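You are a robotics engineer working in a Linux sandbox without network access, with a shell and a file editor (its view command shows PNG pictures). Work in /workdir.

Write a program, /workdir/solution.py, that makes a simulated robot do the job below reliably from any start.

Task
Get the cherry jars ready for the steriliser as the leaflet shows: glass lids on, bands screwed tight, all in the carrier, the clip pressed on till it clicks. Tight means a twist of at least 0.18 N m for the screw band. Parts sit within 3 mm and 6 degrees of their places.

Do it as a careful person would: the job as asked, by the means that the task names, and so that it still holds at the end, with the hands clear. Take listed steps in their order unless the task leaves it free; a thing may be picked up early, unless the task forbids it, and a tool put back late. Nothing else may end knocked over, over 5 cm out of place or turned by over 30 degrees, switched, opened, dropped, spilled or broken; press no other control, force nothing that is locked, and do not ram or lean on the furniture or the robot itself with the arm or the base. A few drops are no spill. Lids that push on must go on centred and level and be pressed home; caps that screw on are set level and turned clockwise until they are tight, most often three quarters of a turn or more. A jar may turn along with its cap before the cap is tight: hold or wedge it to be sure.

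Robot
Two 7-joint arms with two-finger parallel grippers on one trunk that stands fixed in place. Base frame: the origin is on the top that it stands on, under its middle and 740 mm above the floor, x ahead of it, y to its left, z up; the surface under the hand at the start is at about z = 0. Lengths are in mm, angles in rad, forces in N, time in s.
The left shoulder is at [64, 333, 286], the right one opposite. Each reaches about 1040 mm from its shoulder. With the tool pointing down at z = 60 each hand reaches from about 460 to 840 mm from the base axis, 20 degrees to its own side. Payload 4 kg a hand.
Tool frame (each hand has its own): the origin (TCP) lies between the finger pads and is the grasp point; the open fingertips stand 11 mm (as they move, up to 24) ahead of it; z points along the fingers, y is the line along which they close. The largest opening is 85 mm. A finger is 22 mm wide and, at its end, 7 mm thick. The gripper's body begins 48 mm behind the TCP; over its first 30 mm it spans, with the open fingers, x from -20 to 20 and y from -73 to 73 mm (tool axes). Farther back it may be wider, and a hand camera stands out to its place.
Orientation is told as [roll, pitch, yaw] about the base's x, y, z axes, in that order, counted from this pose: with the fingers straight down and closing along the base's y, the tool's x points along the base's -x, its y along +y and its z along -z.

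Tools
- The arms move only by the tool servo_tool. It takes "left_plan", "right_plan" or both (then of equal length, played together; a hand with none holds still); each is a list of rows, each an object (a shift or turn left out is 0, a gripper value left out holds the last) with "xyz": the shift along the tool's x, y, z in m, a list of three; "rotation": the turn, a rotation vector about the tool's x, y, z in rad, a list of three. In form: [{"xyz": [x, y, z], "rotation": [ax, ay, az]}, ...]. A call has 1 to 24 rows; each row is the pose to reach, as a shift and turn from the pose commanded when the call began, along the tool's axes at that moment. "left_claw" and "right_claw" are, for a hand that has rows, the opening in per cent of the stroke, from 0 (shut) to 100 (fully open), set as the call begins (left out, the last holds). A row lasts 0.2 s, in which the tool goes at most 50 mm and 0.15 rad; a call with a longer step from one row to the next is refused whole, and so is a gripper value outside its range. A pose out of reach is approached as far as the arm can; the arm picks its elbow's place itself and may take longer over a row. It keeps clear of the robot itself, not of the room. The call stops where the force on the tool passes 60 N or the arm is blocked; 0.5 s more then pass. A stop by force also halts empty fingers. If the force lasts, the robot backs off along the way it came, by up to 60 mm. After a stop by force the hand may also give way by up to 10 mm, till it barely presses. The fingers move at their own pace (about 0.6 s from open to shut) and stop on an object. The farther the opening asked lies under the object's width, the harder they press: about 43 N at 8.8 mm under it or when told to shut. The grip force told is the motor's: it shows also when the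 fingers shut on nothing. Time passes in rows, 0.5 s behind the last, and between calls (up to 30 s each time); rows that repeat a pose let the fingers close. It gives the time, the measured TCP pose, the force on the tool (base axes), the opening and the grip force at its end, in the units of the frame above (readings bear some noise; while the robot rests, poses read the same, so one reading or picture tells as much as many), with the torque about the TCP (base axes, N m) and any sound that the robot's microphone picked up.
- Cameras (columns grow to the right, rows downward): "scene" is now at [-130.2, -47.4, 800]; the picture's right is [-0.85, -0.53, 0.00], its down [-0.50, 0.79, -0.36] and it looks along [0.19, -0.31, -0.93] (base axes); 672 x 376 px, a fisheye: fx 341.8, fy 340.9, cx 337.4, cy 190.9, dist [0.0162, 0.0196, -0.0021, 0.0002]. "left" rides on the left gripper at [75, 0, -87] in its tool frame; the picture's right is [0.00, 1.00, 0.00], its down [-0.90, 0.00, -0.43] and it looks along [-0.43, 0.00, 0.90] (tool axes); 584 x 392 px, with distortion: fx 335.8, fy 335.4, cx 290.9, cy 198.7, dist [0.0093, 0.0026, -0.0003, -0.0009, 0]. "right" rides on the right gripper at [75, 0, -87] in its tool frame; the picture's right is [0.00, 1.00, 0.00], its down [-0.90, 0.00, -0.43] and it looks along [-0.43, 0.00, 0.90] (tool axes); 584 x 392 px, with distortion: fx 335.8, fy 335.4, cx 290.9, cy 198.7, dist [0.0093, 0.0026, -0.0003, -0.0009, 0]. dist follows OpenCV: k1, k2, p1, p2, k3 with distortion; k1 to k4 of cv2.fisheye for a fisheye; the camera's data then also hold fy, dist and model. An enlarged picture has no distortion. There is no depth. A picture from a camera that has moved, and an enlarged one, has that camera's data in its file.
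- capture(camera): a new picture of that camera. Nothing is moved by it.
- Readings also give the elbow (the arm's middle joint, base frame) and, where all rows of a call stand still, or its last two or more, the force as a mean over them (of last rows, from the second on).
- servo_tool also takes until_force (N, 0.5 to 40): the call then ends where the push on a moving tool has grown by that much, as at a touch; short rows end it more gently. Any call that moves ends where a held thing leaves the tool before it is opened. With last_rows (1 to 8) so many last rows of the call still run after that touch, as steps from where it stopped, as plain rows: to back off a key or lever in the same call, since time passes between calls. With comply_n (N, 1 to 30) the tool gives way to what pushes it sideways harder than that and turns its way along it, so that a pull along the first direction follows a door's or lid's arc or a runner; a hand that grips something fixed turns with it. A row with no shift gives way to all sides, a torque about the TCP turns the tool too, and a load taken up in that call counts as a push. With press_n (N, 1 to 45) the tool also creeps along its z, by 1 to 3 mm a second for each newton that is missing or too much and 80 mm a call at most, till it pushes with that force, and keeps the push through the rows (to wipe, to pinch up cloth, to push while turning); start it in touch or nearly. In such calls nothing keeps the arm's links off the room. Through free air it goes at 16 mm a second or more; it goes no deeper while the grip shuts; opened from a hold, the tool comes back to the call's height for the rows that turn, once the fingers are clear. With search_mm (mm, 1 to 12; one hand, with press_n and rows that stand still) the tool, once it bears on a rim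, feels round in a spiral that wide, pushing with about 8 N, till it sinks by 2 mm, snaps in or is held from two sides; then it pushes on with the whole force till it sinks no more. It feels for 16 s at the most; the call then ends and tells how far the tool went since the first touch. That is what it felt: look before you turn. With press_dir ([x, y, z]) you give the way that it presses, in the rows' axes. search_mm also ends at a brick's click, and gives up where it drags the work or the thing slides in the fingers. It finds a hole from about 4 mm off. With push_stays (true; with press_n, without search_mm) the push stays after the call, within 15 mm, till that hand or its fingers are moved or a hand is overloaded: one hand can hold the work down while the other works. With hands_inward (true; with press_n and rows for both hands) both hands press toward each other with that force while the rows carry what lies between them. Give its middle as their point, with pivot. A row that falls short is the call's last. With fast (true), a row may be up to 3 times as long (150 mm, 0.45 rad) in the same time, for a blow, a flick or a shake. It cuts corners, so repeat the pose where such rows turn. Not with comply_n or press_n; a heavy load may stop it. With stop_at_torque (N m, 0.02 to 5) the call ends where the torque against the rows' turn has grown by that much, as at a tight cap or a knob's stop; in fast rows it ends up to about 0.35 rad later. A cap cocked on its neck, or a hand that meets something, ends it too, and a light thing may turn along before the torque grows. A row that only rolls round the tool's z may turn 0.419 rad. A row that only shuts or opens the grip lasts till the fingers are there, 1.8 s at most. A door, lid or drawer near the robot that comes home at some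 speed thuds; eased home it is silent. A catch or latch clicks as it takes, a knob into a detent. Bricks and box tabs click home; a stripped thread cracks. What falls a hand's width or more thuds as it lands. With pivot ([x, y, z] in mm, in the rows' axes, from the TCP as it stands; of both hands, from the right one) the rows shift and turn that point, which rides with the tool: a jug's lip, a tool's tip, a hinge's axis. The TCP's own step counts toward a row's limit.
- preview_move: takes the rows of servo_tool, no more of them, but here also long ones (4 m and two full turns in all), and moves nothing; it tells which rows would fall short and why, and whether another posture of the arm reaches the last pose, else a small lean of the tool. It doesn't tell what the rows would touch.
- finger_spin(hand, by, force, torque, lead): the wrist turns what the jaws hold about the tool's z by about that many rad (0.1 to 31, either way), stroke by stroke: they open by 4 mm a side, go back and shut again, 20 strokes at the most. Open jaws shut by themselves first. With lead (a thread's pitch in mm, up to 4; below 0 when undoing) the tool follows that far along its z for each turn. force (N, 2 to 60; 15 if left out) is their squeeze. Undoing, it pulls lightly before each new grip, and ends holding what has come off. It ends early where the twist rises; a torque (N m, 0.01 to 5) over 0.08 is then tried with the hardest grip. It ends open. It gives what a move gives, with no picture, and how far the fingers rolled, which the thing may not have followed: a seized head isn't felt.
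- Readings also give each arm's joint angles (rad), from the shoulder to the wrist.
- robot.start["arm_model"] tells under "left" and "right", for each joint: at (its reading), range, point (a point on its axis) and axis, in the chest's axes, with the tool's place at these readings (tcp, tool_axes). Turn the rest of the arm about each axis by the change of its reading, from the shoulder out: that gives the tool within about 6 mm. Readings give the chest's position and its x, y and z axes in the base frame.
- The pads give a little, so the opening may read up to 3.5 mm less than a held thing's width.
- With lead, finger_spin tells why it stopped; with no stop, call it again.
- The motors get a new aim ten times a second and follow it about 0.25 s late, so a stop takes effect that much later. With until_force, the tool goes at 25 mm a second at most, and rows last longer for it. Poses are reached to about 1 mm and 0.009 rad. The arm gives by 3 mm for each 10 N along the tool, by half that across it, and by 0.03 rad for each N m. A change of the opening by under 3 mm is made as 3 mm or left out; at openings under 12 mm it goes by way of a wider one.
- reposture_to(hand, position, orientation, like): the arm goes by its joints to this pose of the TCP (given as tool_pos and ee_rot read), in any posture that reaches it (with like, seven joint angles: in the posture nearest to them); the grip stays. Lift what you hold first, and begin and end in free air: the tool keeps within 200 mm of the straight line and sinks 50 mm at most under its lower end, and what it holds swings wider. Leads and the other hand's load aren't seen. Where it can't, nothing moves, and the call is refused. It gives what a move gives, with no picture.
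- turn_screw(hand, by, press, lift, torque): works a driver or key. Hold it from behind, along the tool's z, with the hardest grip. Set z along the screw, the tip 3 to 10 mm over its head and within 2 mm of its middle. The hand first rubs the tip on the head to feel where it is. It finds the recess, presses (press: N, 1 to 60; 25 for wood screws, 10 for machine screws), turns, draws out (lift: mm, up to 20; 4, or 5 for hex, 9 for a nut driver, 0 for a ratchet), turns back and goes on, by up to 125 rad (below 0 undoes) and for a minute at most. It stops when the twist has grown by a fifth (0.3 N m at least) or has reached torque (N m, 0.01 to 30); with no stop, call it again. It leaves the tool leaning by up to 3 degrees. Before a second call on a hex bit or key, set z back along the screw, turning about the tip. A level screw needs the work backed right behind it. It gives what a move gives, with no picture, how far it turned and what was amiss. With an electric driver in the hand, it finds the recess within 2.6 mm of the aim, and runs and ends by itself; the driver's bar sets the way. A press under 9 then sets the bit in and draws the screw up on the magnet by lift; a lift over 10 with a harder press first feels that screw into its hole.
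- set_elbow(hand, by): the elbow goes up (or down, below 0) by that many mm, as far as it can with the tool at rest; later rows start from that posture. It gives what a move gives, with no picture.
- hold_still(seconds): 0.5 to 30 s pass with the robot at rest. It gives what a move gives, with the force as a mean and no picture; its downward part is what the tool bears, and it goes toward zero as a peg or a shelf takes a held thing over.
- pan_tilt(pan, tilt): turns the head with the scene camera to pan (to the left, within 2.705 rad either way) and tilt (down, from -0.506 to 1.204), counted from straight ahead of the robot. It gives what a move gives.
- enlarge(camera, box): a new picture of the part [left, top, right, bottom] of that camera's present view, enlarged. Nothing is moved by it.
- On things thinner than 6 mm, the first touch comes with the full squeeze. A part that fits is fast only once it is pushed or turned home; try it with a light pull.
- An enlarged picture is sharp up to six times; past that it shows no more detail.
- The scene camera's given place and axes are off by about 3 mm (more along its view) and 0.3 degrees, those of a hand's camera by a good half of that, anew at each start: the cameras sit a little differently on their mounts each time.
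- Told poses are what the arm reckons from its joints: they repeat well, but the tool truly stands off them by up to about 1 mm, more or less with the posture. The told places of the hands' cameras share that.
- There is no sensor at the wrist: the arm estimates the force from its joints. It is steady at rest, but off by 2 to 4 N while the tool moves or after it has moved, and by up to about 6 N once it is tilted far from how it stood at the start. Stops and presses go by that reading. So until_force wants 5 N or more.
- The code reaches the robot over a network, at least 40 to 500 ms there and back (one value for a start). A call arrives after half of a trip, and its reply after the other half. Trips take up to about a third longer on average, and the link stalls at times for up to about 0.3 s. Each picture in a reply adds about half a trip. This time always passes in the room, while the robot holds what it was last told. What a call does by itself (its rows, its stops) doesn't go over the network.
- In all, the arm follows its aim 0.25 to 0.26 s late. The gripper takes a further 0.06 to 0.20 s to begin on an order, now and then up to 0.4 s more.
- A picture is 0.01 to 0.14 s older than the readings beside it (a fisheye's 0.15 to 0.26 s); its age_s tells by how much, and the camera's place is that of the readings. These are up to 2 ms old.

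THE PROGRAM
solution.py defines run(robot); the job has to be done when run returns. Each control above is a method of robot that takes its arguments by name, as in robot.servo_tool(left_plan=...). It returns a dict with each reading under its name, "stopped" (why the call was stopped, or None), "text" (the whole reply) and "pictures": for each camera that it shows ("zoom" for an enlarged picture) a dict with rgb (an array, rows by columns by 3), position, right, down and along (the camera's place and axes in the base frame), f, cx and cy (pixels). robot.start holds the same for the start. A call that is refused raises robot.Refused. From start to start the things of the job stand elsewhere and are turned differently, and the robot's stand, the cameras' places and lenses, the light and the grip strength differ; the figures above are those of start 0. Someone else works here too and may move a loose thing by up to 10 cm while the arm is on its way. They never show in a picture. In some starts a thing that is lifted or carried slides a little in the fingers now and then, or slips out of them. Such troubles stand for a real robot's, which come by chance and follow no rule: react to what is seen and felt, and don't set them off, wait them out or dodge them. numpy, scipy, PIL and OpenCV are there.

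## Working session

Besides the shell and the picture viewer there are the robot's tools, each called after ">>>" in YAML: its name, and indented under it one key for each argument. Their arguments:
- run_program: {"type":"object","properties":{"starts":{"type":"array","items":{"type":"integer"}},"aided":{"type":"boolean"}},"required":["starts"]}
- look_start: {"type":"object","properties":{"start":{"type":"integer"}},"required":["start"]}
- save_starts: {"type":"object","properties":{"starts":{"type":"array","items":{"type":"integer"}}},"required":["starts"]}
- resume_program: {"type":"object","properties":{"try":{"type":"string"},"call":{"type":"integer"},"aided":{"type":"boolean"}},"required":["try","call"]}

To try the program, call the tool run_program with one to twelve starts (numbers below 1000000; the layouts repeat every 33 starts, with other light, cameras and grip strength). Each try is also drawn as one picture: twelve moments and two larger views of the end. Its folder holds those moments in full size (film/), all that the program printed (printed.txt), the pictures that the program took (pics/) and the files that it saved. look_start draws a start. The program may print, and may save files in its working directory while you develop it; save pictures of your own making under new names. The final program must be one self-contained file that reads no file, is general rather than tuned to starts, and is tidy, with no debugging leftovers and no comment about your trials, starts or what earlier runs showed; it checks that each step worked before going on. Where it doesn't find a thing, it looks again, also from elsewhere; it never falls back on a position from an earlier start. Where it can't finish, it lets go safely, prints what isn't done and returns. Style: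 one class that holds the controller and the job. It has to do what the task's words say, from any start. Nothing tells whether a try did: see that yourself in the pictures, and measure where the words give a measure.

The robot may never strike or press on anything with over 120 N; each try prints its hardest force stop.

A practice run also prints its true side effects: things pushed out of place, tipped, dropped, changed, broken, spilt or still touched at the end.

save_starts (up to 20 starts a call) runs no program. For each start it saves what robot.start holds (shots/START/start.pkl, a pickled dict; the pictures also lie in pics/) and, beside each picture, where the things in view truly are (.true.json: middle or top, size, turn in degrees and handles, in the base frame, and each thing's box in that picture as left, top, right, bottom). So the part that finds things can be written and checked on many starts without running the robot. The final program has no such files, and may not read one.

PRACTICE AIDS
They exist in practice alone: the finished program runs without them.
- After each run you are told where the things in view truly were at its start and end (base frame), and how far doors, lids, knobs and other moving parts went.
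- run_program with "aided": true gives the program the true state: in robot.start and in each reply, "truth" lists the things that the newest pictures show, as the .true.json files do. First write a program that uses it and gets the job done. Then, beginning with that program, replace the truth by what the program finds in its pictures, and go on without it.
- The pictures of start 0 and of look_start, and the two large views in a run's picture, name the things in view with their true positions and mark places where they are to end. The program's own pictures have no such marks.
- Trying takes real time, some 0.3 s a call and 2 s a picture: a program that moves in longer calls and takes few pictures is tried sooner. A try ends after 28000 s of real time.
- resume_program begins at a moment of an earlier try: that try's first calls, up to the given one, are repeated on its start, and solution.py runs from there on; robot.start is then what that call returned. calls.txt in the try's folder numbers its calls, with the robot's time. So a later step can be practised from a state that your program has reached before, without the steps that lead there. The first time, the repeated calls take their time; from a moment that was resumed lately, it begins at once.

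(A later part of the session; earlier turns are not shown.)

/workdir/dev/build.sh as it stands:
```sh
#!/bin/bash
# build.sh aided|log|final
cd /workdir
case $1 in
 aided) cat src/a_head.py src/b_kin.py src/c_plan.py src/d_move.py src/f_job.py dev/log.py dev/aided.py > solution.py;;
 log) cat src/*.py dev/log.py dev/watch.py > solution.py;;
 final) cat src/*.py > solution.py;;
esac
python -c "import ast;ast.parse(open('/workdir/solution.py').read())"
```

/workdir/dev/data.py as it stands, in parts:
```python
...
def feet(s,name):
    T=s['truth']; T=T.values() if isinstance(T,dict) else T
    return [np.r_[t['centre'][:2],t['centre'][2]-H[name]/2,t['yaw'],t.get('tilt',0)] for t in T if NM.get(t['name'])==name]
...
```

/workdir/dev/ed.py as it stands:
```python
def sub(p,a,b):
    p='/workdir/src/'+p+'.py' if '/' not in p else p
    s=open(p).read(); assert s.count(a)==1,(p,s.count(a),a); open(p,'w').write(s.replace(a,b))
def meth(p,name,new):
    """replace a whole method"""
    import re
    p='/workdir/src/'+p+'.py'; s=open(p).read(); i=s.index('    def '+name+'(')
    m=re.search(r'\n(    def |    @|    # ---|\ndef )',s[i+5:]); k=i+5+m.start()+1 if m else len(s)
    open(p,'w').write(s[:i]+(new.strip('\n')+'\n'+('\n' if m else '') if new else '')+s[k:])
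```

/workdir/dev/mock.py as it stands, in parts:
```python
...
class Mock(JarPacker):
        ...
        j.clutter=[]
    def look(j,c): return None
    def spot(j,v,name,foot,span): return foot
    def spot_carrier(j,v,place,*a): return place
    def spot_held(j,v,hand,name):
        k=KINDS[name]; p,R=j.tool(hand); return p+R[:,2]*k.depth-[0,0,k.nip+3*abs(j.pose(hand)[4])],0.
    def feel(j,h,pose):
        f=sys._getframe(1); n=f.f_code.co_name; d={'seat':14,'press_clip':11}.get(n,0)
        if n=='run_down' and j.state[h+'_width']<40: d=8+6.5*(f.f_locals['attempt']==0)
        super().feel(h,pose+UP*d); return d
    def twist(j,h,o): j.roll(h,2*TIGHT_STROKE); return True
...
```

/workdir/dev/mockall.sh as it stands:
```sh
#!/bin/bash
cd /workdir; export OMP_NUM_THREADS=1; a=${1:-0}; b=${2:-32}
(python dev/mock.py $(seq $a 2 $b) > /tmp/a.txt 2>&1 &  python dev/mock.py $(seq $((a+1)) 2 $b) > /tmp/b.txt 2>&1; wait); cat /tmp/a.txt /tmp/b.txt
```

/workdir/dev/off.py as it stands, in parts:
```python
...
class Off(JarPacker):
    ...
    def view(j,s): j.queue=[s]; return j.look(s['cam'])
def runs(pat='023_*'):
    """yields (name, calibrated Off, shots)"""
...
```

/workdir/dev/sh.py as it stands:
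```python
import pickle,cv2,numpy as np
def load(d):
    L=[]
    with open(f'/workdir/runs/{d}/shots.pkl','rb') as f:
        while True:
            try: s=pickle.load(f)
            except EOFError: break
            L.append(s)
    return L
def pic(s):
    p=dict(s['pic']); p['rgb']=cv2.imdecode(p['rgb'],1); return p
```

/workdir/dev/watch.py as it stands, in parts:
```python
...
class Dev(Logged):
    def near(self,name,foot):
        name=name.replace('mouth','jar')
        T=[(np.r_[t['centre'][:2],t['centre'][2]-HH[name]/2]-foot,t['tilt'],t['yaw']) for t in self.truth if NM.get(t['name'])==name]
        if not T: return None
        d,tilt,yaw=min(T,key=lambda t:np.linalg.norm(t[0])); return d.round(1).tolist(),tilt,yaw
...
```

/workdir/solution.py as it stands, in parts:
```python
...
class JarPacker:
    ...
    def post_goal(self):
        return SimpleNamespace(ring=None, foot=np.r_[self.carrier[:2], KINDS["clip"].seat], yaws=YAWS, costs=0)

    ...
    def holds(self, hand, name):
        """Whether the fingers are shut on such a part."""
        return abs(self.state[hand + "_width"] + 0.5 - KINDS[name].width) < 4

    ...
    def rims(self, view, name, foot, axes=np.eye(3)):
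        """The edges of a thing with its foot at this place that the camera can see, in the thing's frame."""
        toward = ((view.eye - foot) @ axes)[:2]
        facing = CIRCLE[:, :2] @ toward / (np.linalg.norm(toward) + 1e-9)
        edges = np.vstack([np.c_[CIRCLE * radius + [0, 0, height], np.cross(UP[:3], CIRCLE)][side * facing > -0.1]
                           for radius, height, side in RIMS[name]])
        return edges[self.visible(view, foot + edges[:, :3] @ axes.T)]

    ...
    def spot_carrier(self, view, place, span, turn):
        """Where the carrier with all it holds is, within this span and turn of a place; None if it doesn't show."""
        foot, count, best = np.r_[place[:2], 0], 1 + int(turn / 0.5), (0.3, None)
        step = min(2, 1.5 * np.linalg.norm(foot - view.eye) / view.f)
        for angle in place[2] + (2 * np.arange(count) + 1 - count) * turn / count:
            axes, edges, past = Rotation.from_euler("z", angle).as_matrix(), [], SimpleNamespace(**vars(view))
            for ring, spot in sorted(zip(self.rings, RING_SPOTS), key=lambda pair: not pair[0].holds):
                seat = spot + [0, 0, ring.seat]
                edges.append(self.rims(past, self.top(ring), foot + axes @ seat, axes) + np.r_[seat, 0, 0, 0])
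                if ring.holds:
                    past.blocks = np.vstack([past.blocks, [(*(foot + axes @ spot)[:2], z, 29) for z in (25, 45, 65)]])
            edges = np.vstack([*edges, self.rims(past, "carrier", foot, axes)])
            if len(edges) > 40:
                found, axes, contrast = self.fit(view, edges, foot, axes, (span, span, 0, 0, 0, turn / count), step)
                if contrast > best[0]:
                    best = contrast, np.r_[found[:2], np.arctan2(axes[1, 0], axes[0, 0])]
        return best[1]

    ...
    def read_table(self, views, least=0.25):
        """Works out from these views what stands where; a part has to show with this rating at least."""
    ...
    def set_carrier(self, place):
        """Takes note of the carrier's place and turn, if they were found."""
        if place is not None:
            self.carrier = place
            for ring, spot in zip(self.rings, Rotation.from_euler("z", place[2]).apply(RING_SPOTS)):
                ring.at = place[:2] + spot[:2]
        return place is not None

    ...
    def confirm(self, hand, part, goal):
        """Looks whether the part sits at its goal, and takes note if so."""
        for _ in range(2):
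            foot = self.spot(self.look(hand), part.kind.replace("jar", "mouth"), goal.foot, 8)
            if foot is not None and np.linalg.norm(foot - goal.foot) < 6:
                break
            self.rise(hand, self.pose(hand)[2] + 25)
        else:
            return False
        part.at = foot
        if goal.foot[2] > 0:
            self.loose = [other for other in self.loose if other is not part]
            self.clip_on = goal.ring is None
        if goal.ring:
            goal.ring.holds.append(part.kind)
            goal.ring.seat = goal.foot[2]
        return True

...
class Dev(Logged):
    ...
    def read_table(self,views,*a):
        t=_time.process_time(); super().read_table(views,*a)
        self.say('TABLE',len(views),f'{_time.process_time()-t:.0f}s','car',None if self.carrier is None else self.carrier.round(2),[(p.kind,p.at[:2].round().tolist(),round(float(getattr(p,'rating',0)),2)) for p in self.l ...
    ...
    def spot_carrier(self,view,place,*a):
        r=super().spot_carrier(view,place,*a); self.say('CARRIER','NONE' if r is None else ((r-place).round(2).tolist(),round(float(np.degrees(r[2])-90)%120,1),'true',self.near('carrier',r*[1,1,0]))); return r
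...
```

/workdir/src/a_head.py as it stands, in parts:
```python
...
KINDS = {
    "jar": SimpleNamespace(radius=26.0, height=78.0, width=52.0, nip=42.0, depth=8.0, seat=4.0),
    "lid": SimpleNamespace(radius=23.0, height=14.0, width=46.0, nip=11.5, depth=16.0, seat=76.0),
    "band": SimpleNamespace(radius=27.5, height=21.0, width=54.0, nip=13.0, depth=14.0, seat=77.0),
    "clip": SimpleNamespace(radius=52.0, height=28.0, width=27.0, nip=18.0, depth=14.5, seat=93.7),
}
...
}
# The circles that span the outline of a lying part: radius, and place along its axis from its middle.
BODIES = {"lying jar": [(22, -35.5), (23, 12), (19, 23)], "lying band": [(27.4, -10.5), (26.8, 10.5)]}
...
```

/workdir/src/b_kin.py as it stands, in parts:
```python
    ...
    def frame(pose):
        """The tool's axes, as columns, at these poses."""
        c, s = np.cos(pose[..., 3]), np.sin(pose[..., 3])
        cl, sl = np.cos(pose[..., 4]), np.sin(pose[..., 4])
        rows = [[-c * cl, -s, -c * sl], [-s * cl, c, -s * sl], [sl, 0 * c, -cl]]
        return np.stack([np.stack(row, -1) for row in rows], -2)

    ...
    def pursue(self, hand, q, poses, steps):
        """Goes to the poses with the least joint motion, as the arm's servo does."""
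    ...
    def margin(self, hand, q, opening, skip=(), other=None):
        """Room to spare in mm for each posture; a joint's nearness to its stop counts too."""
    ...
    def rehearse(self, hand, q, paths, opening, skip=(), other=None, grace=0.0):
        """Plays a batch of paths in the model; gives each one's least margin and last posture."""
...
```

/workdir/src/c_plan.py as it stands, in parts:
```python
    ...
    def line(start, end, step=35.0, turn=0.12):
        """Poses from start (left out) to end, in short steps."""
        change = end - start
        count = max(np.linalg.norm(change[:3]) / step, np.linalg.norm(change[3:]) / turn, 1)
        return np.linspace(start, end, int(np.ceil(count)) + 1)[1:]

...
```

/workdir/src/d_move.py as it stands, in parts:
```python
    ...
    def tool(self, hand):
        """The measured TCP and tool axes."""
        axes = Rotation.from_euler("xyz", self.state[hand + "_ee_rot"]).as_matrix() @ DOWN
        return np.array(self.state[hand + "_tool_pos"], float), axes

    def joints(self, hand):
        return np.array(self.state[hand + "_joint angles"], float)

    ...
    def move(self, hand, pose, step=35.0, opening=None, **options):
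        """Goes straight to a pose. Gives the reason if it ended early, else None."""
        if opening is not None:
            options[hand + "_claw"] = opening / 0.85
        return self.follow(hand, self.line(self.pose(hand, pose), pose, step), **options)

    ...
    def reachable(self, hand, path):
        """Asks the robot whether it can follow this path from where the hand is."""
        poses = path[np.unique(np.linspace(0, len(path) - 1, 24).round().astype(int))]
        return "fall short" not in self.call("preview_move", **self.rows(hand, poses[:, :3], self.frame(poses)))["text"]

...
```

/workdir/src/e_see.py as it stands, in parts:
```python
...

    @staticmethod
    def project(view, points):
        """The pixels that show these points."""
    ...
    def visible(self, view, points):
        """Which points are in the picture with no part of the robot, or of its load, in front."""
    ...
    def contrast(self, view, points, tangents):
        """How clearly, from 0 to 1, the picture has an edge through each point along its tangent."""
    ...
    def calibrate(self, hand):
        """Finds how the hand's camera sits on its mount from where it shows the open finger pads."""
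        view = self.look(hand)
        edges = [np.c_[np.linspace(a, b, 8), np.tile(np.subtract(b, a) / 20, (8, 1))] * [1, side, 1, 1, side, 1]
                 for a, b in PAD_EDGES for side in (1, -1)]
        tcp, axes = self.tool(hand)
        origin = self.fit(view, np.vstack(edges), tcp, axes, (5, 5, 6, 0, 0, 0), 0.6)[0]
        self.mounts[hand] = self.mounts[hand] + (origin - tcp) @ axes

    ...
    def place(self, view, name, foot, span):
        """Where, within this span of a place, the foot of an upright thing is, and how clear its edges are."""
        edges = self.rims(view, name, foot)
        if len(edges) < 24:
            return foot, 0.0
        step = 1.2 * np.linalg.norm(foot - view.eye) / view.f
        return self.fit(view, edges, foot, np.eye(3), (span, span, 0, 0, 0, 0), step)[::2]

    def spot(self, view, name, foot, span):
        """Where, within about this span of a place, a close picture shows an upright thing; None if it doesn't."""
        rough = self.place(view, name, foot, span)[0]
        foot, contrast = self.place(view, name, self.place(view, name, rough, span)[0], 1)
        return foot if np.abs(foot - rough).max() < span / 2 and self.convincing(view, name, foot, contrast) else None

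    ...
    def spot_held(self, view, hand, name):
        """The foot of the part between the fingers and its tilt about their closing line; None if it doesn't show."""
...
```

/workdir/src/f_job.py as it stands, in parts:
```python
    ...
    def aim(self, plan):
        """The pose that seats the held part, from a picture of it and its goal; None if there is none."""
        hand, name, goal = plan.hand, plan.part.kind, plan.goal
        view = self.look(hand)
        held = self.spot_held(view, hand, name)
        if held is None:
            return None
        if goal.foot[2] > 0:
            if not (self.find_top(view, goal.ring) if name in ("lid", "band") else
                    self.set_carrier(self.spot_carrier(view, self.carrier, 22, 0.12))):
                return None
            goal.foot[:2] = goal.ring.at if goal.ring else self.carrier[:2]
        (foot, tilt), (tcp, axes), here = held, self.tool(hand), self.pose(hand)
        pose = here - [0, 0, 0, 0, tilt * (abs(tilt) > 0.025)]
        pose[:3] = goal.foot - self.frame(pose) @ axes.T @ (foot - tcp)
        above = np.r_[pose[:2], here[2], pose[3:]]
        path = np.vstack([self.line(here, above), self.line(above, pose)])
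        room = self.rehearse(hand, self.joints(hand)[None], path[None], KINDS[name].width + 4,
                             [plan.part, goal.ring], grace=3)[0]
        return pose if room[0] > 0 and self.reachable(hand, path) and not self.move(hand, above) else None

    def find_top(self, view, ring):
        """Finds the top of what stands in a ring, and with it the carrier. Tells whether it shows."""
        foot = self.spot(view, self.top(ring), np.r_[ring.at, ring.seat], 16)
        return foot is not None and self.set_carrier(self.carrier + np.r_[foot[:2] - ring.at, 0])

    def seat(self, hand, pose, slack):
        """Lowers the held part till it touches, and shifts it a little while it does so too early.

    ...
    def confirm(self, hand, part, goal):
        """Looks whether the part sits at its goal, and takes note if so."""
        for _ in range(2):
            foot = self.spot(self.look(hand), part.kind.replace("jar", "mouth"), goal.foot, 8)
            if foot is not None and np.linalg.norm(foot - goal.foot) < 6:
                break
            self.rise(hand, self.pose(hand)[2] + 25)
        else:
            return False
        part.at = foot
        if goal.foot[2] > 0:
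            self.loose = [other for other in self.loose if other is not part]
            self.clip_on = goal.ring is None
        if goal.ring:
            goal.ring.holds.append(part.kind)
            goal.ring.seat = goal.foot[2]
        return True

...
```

View /workdir/dev/t.jpg

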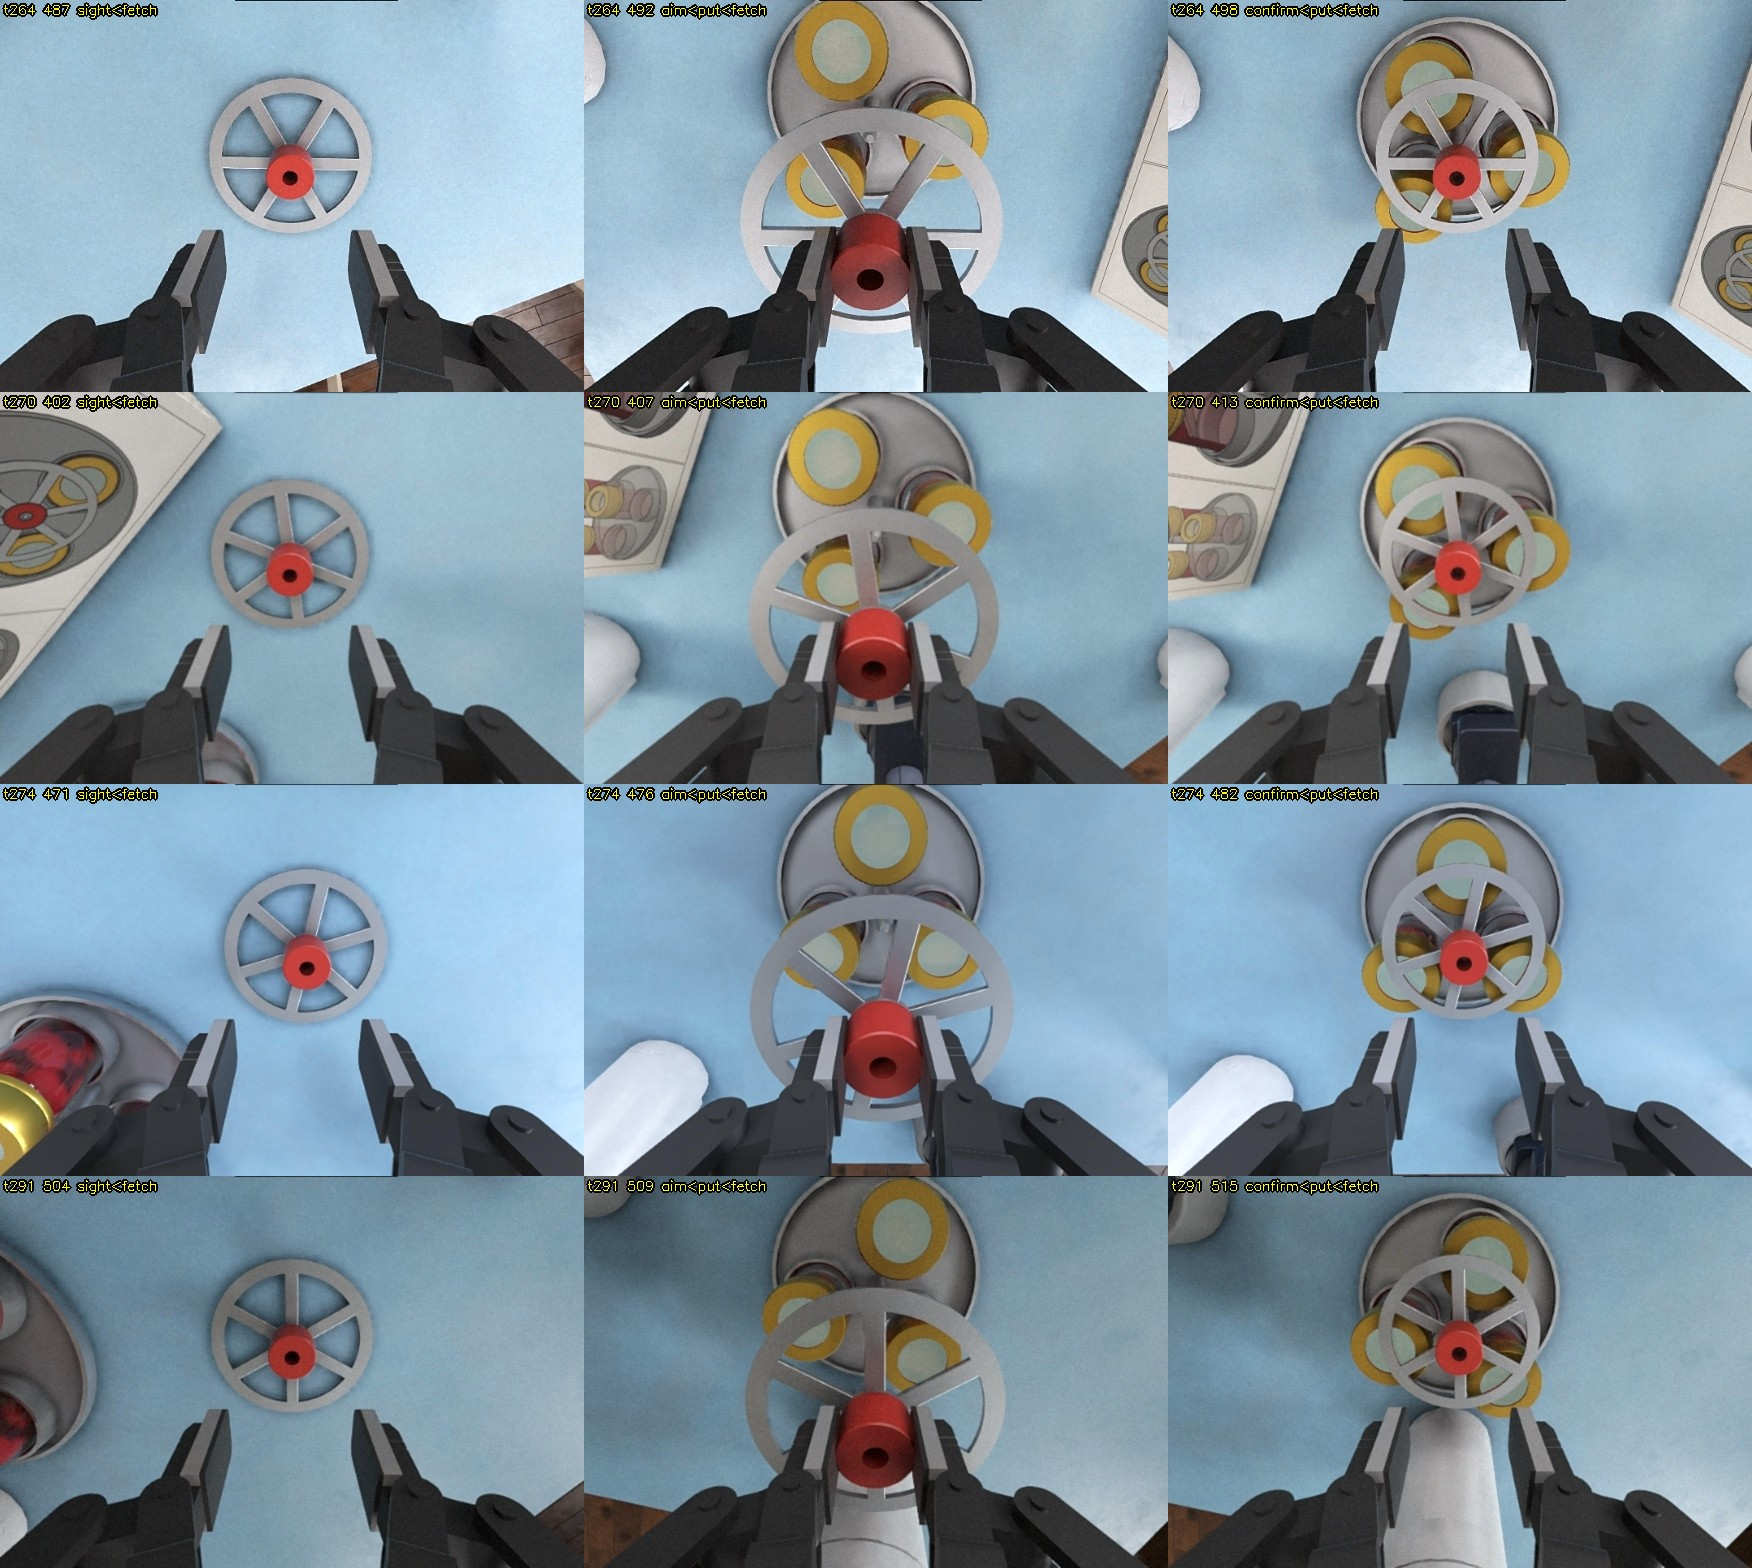

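```bash
cd /workdir && cat dev/off.py; cat dev/data.py; grep -h -A1 "HELD clip" runs/0{36,37,40}_*/log.txt | grep CARRIER | python -c "
import sys,re
o=[]
for l in sys.stdin:
    t=eval(l[8:].replace('np.float64',''));
    o.append(round((t[1]-t[3][2]+60)%120-60,1))
print(o)"
```

```text
"""offline JarPacker fed with recorded shots"""
import sys; sys.path.insert(0,'/workdir/dev')
from data import *; from mt import mont
exec(''.join(open(f).read() for f in sorted(glob.glob('/workdir/src/*.py'))))
ST=pickle.load(open('/workdir/shots/16/start.pkl','rb'))
class Off(JarPacker):
    def __init__(j): super().__init__(SimpleNamespace(start=ST,Refused=KeyError)); j.queue=[]
    def call(j,c,**a):
        if c!='capture': return {'stopped':None,'text':''}
        s=j.queue.pop(0); j.state.update({k:v for k,v in s['s'].items() if k.startswith(('left_','right_'))})
        for h in SIDE: j.aims[h]=j.tool(h)
        return {'pictures':{a['camera']:s['pic']}}
    def view(j,s): j.queue=[s]; return j.look(s['cam'])
def runs(pat='023_*'):
    """yields (name, calibrated Off, shots)"""
    for d in sorted(glob.glob('/workdir/runs/'+pat)):
        S=list(shots(os.path.basename(d))); j=Off()
        if not S: continue
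        for h in SIDE:
            j.queue=[next(s for s in S if s['cam']==h and s['s'][h+'_width']>84)]; j.calibrate(h)
        yield os.path.basename(d),j,S
"""datasets: every item = dict(pic,truth,who,cam,run,s)"""
import sys,glob,pickle,json,os; sys.path.insert(0,'/workdir/dev')
import numpy as np,cv2
from sh import load,pic
from plotl import things
os.chdir('/workdir')
NM={'cherry jar':'jar','glass lid':'lid','screw band':'band','spring clip':'clip','jar carrier':'carrier'}
H={'jar':78,'lid':14,'band':21,'clip':28,'carrier':113}
def shots(pat='023_*',who=None):
    for d in sorted(glob.glob('/workdir/runs/'+pat)):
        if not os.path.exists(d+'/shots.pkl'): continue
        for s in load(os.path.basename(d)):
            if who and not any(w in s['who'] for w in who): continue
            s['pic']=pic(s); s['run']=os.path.basename(d); yield s
def starts():
    for k in range(33):
        st=pickle.load(open(f'shots/{k}/start.pkl','rb'))
        for c in('scene','left','right'): yield dict(pic=st['pictures'][c],truth=things(k),who='start',cam=c,run=f's{k}',s=st,n=0)
def surveys():
    for d in sorted(glob.glob('/workdir/runs/021_*')):
        S=pickle.load(open(d+'/survey.pkl','rb'))
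        for c,p in S['pics']: yield dict(pic=p,truth=S['truth'],who='survey',cam=c,run=os.path.basename(d),n=0)
def feet(s,name):
    T=s['truth']; T=T.values() if isinstance(T,dict) else T
    return [np.r_[t['centre'][:2],t['centre'][2]-H[name]/2,t['yaw'],t.get('tilt',0)] for t in T if NM.get(t['name'])==name]
def proj(p,P):
    d=(P-np.array(p['position']))@np.array([p['right'],p['down'],p['along']]).T
    x,y,z=d[...,0],d[...,1],d[...,2]; k=p.get('dist',[0]*5)
    if p.get('model')=='fisheye':
        r=np.hypot(x,y)+1e-9; t=np.arctan2(r,z); t2=t*t; s=t*(1+t2*(k[0]+t2*(k[1]+t2*(k[2]+t2*k[3]))))/r; x,y=x*s,y*s
    else:
        z=np.maximum(z,1); x,y=x/z,y/z; r2=np.minimum(x*x+y*y,4); s=1+r2*(k[0]+r2*k[1])
        x,y=x*s+2*k[2]*x*y+k[3]*(r2+2*x*x),y*s+k[2]*(r2+2*y*y)+2*k[3]*x*y
    return np.stack([p['f']*x+p['cx'],p.get('fy',p['f'])*y+p['cy']],-1)
def samp(im,uv,border=np.nan):
    sh=uv.shape[:-1]; u=uv.reshape(-1,2).astype(np.float32); n=len(u); m=-n%1000
    u=np.pad(u,((0,m),(0,0))).reshape(-1,1000,2)
    o=cv2.remap(im.astype(np.float32),u,None,cv2.INTER_LINEAR,borderMode=cv2.BORDER_CONSTANT,borderValue=(border,)*4)
    return o.reshape(n+m,-1)[:n].reshape(*sh,-1)
def circ(c,r,z,n=48):
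    a=np.arange(n)*2*np.pi/n; return np.c_[c[0]+r*np.cos(a),c[1]+r*np.sin(a),np.full(n,c[2]+z)]
[0.6, -0.1, -1.1, -0.2, 0.0, -0.1, 0.0, 0.6, -0.9, -1.1, -0.7, -1.0, -0.2, -0.4, -0.4, -0.3, -0.1, 0.6, 0.1, 0.2, -0.1, -0.3, 0.6, 0.6, 0.2, 0.1, 0.5, -0.3, -0.3, -0.6, -0.5, 0.3, 1.2, 0.3, 0.3]
```

```bash
cd /workdir && cp -r src bak/src_run040 && python - <<'E'
import sys; sys.path.insert(0,'dev')
from ed import *
sub('a_head','''# The circles that span the outline of a lying part''','''# Points on the two edges of a spoke of the clip, which points along x.
SPOKE = np.array([(along, aside, 3.0) for along in range(22, 43, 4) for aside in (-3.5, 3.5)])
# The circles that span the outline of a lying part''')
sub('e_see','''    @staticmethod
    def top(ring):''','''    def turn_needed(self, view, foot, goal):
        """How far a part is to be turned for its goal. On the post, each jar lies midway between two spokes."""
        if goal.ring or not goal.foot[2]:
            return 0.0
        frames = Rotation.from_euler("z", self.carrier[2] + np.radians(np.arange(360))).as_matrix()
        points = foot + SPOKE @ frames.transpose(0, 2, 1)
        seen = self.visible(view, points).reshape(6, 60, -1)
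        contrasts = self.contrast(view, points, frames[:, None, :, 0]).reshape(seen.shape)
        return np.radians(30 - np.argmax((contrasts * seen).sum((0, 2)) / seen.sum((0, 2)).clip(1)))

    @staticmethod
    def top(ring):''')
E
cat > /tmp/sp.py <<'E'
import sys; sys.path.insert(0,'/workdir/dev')
import off
from off import *
np.set_printoptions(suppress=True,linewidth=220,precision=1)
D=[]
for pat in('036_*','037_*','040_*'):
  for nm,j,S in runs(pat):
    for s in S[-6:]:
        if not s['truth'] or not('aim' in s['who'] or 'confirm' in s['who']): continue
        c=feet(s,'clip'); k=feet(s,'carrier')
        if not c or not k or c[0][2]<50: continue
        v=j.view(s); j.carrier=np.r_[k[0][:2],np.radians(k[0][3]+90)]
        if 'aim' in s['who']: foot=j.spot_held(v,s['cam'],'clip')[0]
        else: foot=j.spot(v,'clip',np.r_[k[0][:2],93.7],8)
        v.shows=None; row=[]
        for w in(2.5,3,3.5,4,4.5):
            off.SPOKE[:,1]=np.sign(off.SPOKE[:,1])*w
            t=np.degrees(j.turn_needed(v,foot,SimpleNamespace(ring=None,foot=[0,0,93])))
            row.append((c[0][3]+t-k[0][3]+30)%60-30)
        D.append(('aim' in s['who'],*row))
D=np.array(D)
for a in(1,0):
    B=D[D[:,0]==a,1:]; print(len(B),B.min(0),B.max(0),B.std(0))
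E
python /tmp/sp.py
```

```text
35 [-13.  -2.  -1.  -1.  -1.] [15.  2.  1.  1.  1.] [6.8 0.7 0.6 0.6 0.7]
35 [-15. -18.  -1.  -1.  -1.] [17. 19.  1.  1.  1.] [12.5  7.1  0.7  0.3  0.5]
```

```bash
cd /workdir && python - <<'E'
import sys; sys.path.insert(0,'dev')
from ed import *
sub('a_head','for aside in (-3.5, 3.5)','for aside in (-4, 4)')
sub('f_job','''        (foot, tilt), (tcp, axes), here = held, self.tool(hand), self.pose(hand)
        pose = here - [0, 0, 0, 0, tilt * (abs(tilt) > 0.025)]
        pose[:3] = goal.foot - self.frame(pose) @ axes.T @ (foot - tcp)
        above = np.r_[pose[:2], here[2], pose[3:]]
        path = np.vstack([self.line(here, above), self.line(above, pose)])
        room = self.rehearse(hand, self.joints(hand)[None], path[None], KINDS[name].width + 4,
                             [plan.part, goal.ring], grace=3)[0]
        return pose if room[0] > 0 and self.reachable(hand, path) and not self.move(hand, above) else None
''','''        (foot, tilt), (tcp, axes), here = held, self.tool(hand), self.pose(hand)
        needed, options = self.turn_needed(view, foot, goal), []
        for turn in {needed, needed - np.sign(needed) * np.pi / 3}:
            pose = here + [0, 0, 0, turn, -tilt * (abs(tilt) > 0.025)]
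            pose[:3] = goal.foot - self.frame(pose) @ axes.T @ (foot - tcp)
            above = np.r_[pose[:2], here[2], pose[3:]]
            path = np.vstack([self.line(here, above), self.line(above, pose)])
            room = self.rehearse(hand, self.joints(hand)[None], path[None], KINDS[name].width + 4,
                                 [plan.part, goal.ring], grace=3)[0]
            if room[0] > 0:
                options.append((10 * abs(turn) - min(room[0], 15), pose, above, path))
        for _, pose, above, path in sorted(options, key=lambda option: option[0]):
            if self.reachable(hand, path):
                return None if self.move(hand, above) else pose
        return None
''')
sub('f_job','''            foot = self.spot(self.look(hand), part.kind.replace("jar", "mouth"), goal.foot, 8)
            if foot is not None and np.linalg.norm(foot - goal.foot) < 6:
                break
''','''            view = self.look(hand)
            foot = self.spot(view, part.kind.replace("jar", "mouth"), goal.foot, 8)
            if (foot is not None and np.linalg.norm(foot - goal.foot) < 6
                    and abs(self.turn_needed(view, foot, goal)) < 0.1):
                break
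''')
sub('/workdir/dev/mock.py','''    def look(j,c): return None
''','''    def look(j,c): return None
    def turn_needed(j,v,foot,goal):
        if goal.ring or not goal.foot[2] or foot[2]<100: return 0.
        return j.rng.choice([-.52,.52])
    def aim(j,p):
        y=j.pose(p.hand); r=super().aim(p)
        if p.part.kind=='clip': j.out.append('AIMFAIL' if r is None else f'{r[3]-y[3]:+.1f}/{j.margin(p.hand,j.pursue(p.hand,j.joints(p.hand)[None],r[None],5)[0],31,[p.part])[0]:.0f}')
        return r
''')
E
bash dev/mockall.sh 0 65 | sed -E 's/^([0-9]+) .* (~?c[LR].*)\|.*/\1 \2/' | tr '\n' ';'
```

```text
0 cR -0.5/3 ;2 cR +0.5/3 ;4 cL -0.5/3 ;6 cL +0.5/3 ;8 cL +0.5/3 ;10 cL +0.5/3 ;12 cL +0.5/3 ;14 cR +0.5/3 ;16 cR +0.5/3 ;18 cR +0.5/3 ;20 cR +0.5/3 ;22 cL +0.5/3 ;24 cL +0.5/3 ;26 cR +0.5/3 ;28 cR +0.5/3 ;30 cL +0.5/3 ;32 cR +0.5/3 ;34 cR +0.5/3 ;36 cR +0.5/3 ;38 cR +0.5/3 ;40 cR +0.5/3 ;42 cR +0.5/3 ;44 cL +0.5/3 ;46 cL +0.5/3 ;48 cR -0.5/3 ;50 cR +0.5/3 ;52 cR +0.5/3 ;54 cR +0.5/3 ;56 cR +0.5/3 ;58 cR +0.5/3 ;60 cL +0.5/3 ;62 cR +0.5/3 ;64 cR +0.5/3 ;1 cR +0.5/3 ;3 cL +0.5/3 ;5 cR +0.5/3 ;7 cR +0.5/3 ;9 cL +0.5/3 ;11 cL +0.5/3 ;13 cL +0.5/3 ;15 cR -0.5/3 ;17 cR +0.5/3 ;19 cR +0.5/3 ;21 cR +0.5/3 ;23 cR +0.5/3 ;25 cL +0.5/3 ;27 cL +0.5/3 ;29 cL +0.5/3 ;31 cR +0.5/3 ;33 cR -0.5/3 ;35 cR +0.5/3 ;37 cR +0.5/3 ;39 cL +0.5/3 ;41 cR +0.5/3 ;43 cR +0.5/3 ;45 cR +0.5/3 ;47 cR +0.5/3 ;49 cR +0.5/3 ;51 cR +0.5/3 ;53 cR +0.5/3 ;55 cR +0.5/3 ;57 cL +0.5/3 ;59 cR +0.5/3 ;61 cR +0.5/3 ;63 cR -0.5/3 ;65 cR +0.5/3 ;
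```

```bash
cd /workdir && python - <<'E'
import sys; sys.path.insert(0,'dev')
from ed import *
sub('f_job','10 * abs(turn) - min(room[0], 15)','10 * abs(turn) - room[0]')
sub('/workdir/dev/watch.py',"name=name.replace('mouth','jar')","name=name.replace('mouth','jar').replace('seated ','')")
E
cat > /tmp/cf.py <<'E'
import sys; sys.path.insert(0,'/workdir/dev')
from off import *
np.set_printoptions(suppress=True,linewidth=220,precision=2)
R={'lid':[],'seated lid':[]}; rng=np.random.default_rng(1)
for pat in('035_*','036_*','037_*','040_*'):
  for nm,j,S in runs(pat):
    L=open(f'/workdir/runs/{nm}/log.txt').read().split('\n')
    ns={int(a.split()[0]) for a,b in zip(L,L[1:]) if b.startswith('SPOT confirm lid')}
    for s in S:
        if s['n'] not in ns or not s['truth']: continue
        v=j.view(s); tcp=j.tool(s['cam'])[0]; F=[f for f in feet(s,'lid') if f[2]>50]
        if not F: continue
        ft=min(F,key=lambda f:np.linalg.norm(f[:2]-tcp[:2]))[:3]
        if np.linalg.norm(ft[:2]-tcp[:2])>20: continue
        st=ft+np.r_[rng.uniform(-1.5,1.5,2),0]
        for k in R:
            f=j.spot(v,k,st,8)
            R[k].append((99,0) if f is None else (np.linalg.norm(f-ft),j.place(v,k,f,1)[1]))
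for k,r in R.items():
    r=np.array(r); ok=r[r[:,0]<99]; print(k,len(r),'none',len(r)-len(ok),np.quantile(ok[:,0],[.5,.9,.97,1]),np.quantile(ok[:,1],[0,.05,.5]))
E
python /tmp/cf.py
```

```text
lid 142 none 0 [1.03 2.88 4.14 4.98] [0.45 0.49 0.64]
seated lid 142 none 0 [0.88 1.92 2.52 2.9 ] [0.43 0.46 0.63]
```

```bash
cd /workdir && python - <<'E'
import sys; sys.path.insert(0,'dev')
from ed import *
sub('e_see','''
    @staticmethod
    def top(ring):
        """What shows from above in a ring."""
        return ("ring", "mouth", "seated lid", "band")[len(ring.holds)]
''','')
sub('e_see','''                seat = spot + [0, 0, ring.seat]
                edges.append(self.rims(past, self.top(ring), foot + axes @ seat, axes) + np.r_[seat, 0, 0, 0])
''','''                top, seat = LAYERS[len(ring.holds)], spot + [0, 0, ring.seat]
                edges.append(self.rims(past, top, foot + axes @ seat, axes) + np.r_[seat, 0, 0, 0])
''')
sub('f_job','self.top(ring)','LAYERS[len(ring.holds)]')
sub('f_job','''        for _ in range(2):
            view = self.look(hand)
            foot = self.spot(view, part.kind.replace("jar", "mouth"), goal.foot, 8)
''','''        top = LAYERS[len(goal.ring.holds) + 1] if goal.ring else part.kind.replace("jar", "mouth")
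        for _ in range(2):
            view = self.look(hand)
            foot = self.spot(view, top, goal.foot, 8)
''')
sub('a_head','''# Points on the two edges of a spoke''','''# What shows from above in a ring, by the number of parts that it holds.
LAYERS = ("ring", "mouth", "seated lid", "band")
# Points on the two edges of a spoke''')
E
grep -n "self.top(\|j.top(" src/*.py dev/*.py; python dev/mock.py 0 4 19 27; bash dev/build.sh final; awk 'length>120' solution.py; wc -l solution.py; grep -n "print\|open(" solution.py; python - <<'E'
import ast,builtins
src=open('/workdir/solution.py').read(); t=ast.parse(src)
g={}; exec(src,g)
names={n.id for n in ast.walk(t) if isinstance(n,ast.Name) and isinstance(n.ctx,ast.Load)}
stored={n.id for n in ast.walk(t) if isinstance(n,ast.Name) and isinstance(n.ctx,ast.Store)}|{a.arg for n in ast.walk(t) if isinstance(n,ast.arguments) for a in n.args+[x for x in (n.kwarg,n.vararg) if x]}|{n.name for n in ast.walk(t) if isinstance(n,ast.FunctionDef)}
print('undefined',names-stored-set(g)-set(dir(builtins)))
print('unused consts',[k for k in g if k.isupper() and k not in names])
attrs={n.attr for n in ast.walk(t) if isinstance(n,ast.Attribute)}
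print('unused methods',[k for k in vars(g['JarPacker']) if not k.startswith('__') and k not in attrs])
selfa={n.attr for n in ast.walk(t) if isinstance(n,ast.Attribute) and isinstance(n.value,ast.Name) and n.value.id=='self'}
selfs={n.attr for n in ast.walk(t) if isinstance(n,ast.Attribute) and isinstance(n.value,ast.Name) and n.value.id=='self' and isinstance(n.ctx,ast.Store)}
print('unknown attrs',selfa-selfs-set(vars(g['JarPacker'])))
E
```

```text
0 jL jL jL lL lR lR bR bR bR Tl:105- noroute noroute Tl:105- Tl:0 cR -0.5/3 | 741s cpu11
4 jR-0.2 jR-0.2 ~jL-0.6h280 jL lL lR+0.2 lR-0.3 bR bL bR Tr:105- Tr:105- Tl:0 cL -0.5/3 | 813s cpu9
19 jR noroute jR+0.2 jL-0.3h281 lL+0.2 lL+0.3 lL-0.3 bR bR bR-0.2 Tr:105- Tr:[129, -156, 260]- Tr:[176, -223, 260]- cR +0.5/3 | 795s cpu13
27 jL jL+0.2 jL+0.3h281 lL+0.2 lR-0.3 ~lR lL-0.2 bL bR-0.3 bL+0.3 Tl:50 Tl:105- noroute noroute noroute noroute noroute noroute Tl:105- cL +0.5/3 | 901s cpu9
1466 solution.py
1148:            print(f"Not finished: {trouble}. Left to do: {', '.join(undone)}.")
undefined {'trouble'}
unused consts []
unused methods []
unknown attrs set()
```

```bash
cd /workdir && cat > /tmp/q.py <<'E'
import sys; sys.path.insert(0,'/workdir/dev')
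from off import *
for nm,j,S in runs('040_start27[04]'):
    j.read_table([j.view(s) for s in S[2:7]]); print(j.carrier,len(j.loose))
    for r in j.rings: r.holds=['jar','lid','band']; r.seat=71
    a,c=S[-3],S[-2]; v=j.view(a); f=j.spot_held(v,a['cam'],'clip')[0]; j.set_carrier(j.spot_carrier(v,j.carrier,22,.12)); g=j.post_goal()
    print(j.carrier,np.degrees(j.turn_needed(v,f,g)),feet(a,'clip'),feet(a,'carrier'))
    j.queue=[c,c]; p=[p for p in j.loose if p.kind=='clip'][0]; print(j.confirm(c['cam'],p,g))
    j.carrier[2]-=j.turn_needed(v,f,g); j.queue=[c,c]; print(j.confirm(c['cam'],p,g))
E
python /tmp/q.py; cmp <(cat src/*.py) solution.py && echo final
```

```text
[219.34678184  26.03191563   0.53285334] 10
[219.29417116  26.80405844   0.52695777] -7.0 [array([199.,  27., 183., -52.,   0.])] [array([218. ,  27. ,   0.5,  60. ,   0. ])]
False
True
[2.59974772e+02 9.51233428e+01 8.54888089e-03] 10
[2.60354665e+02 9.06816313e+01 1.00014246e-02] -17.0 [array([242.,  93., 184., -72.,   0.])] [array([262. ,  91. ,   0.5, -89. ,   0. ])]
False
True
final
```

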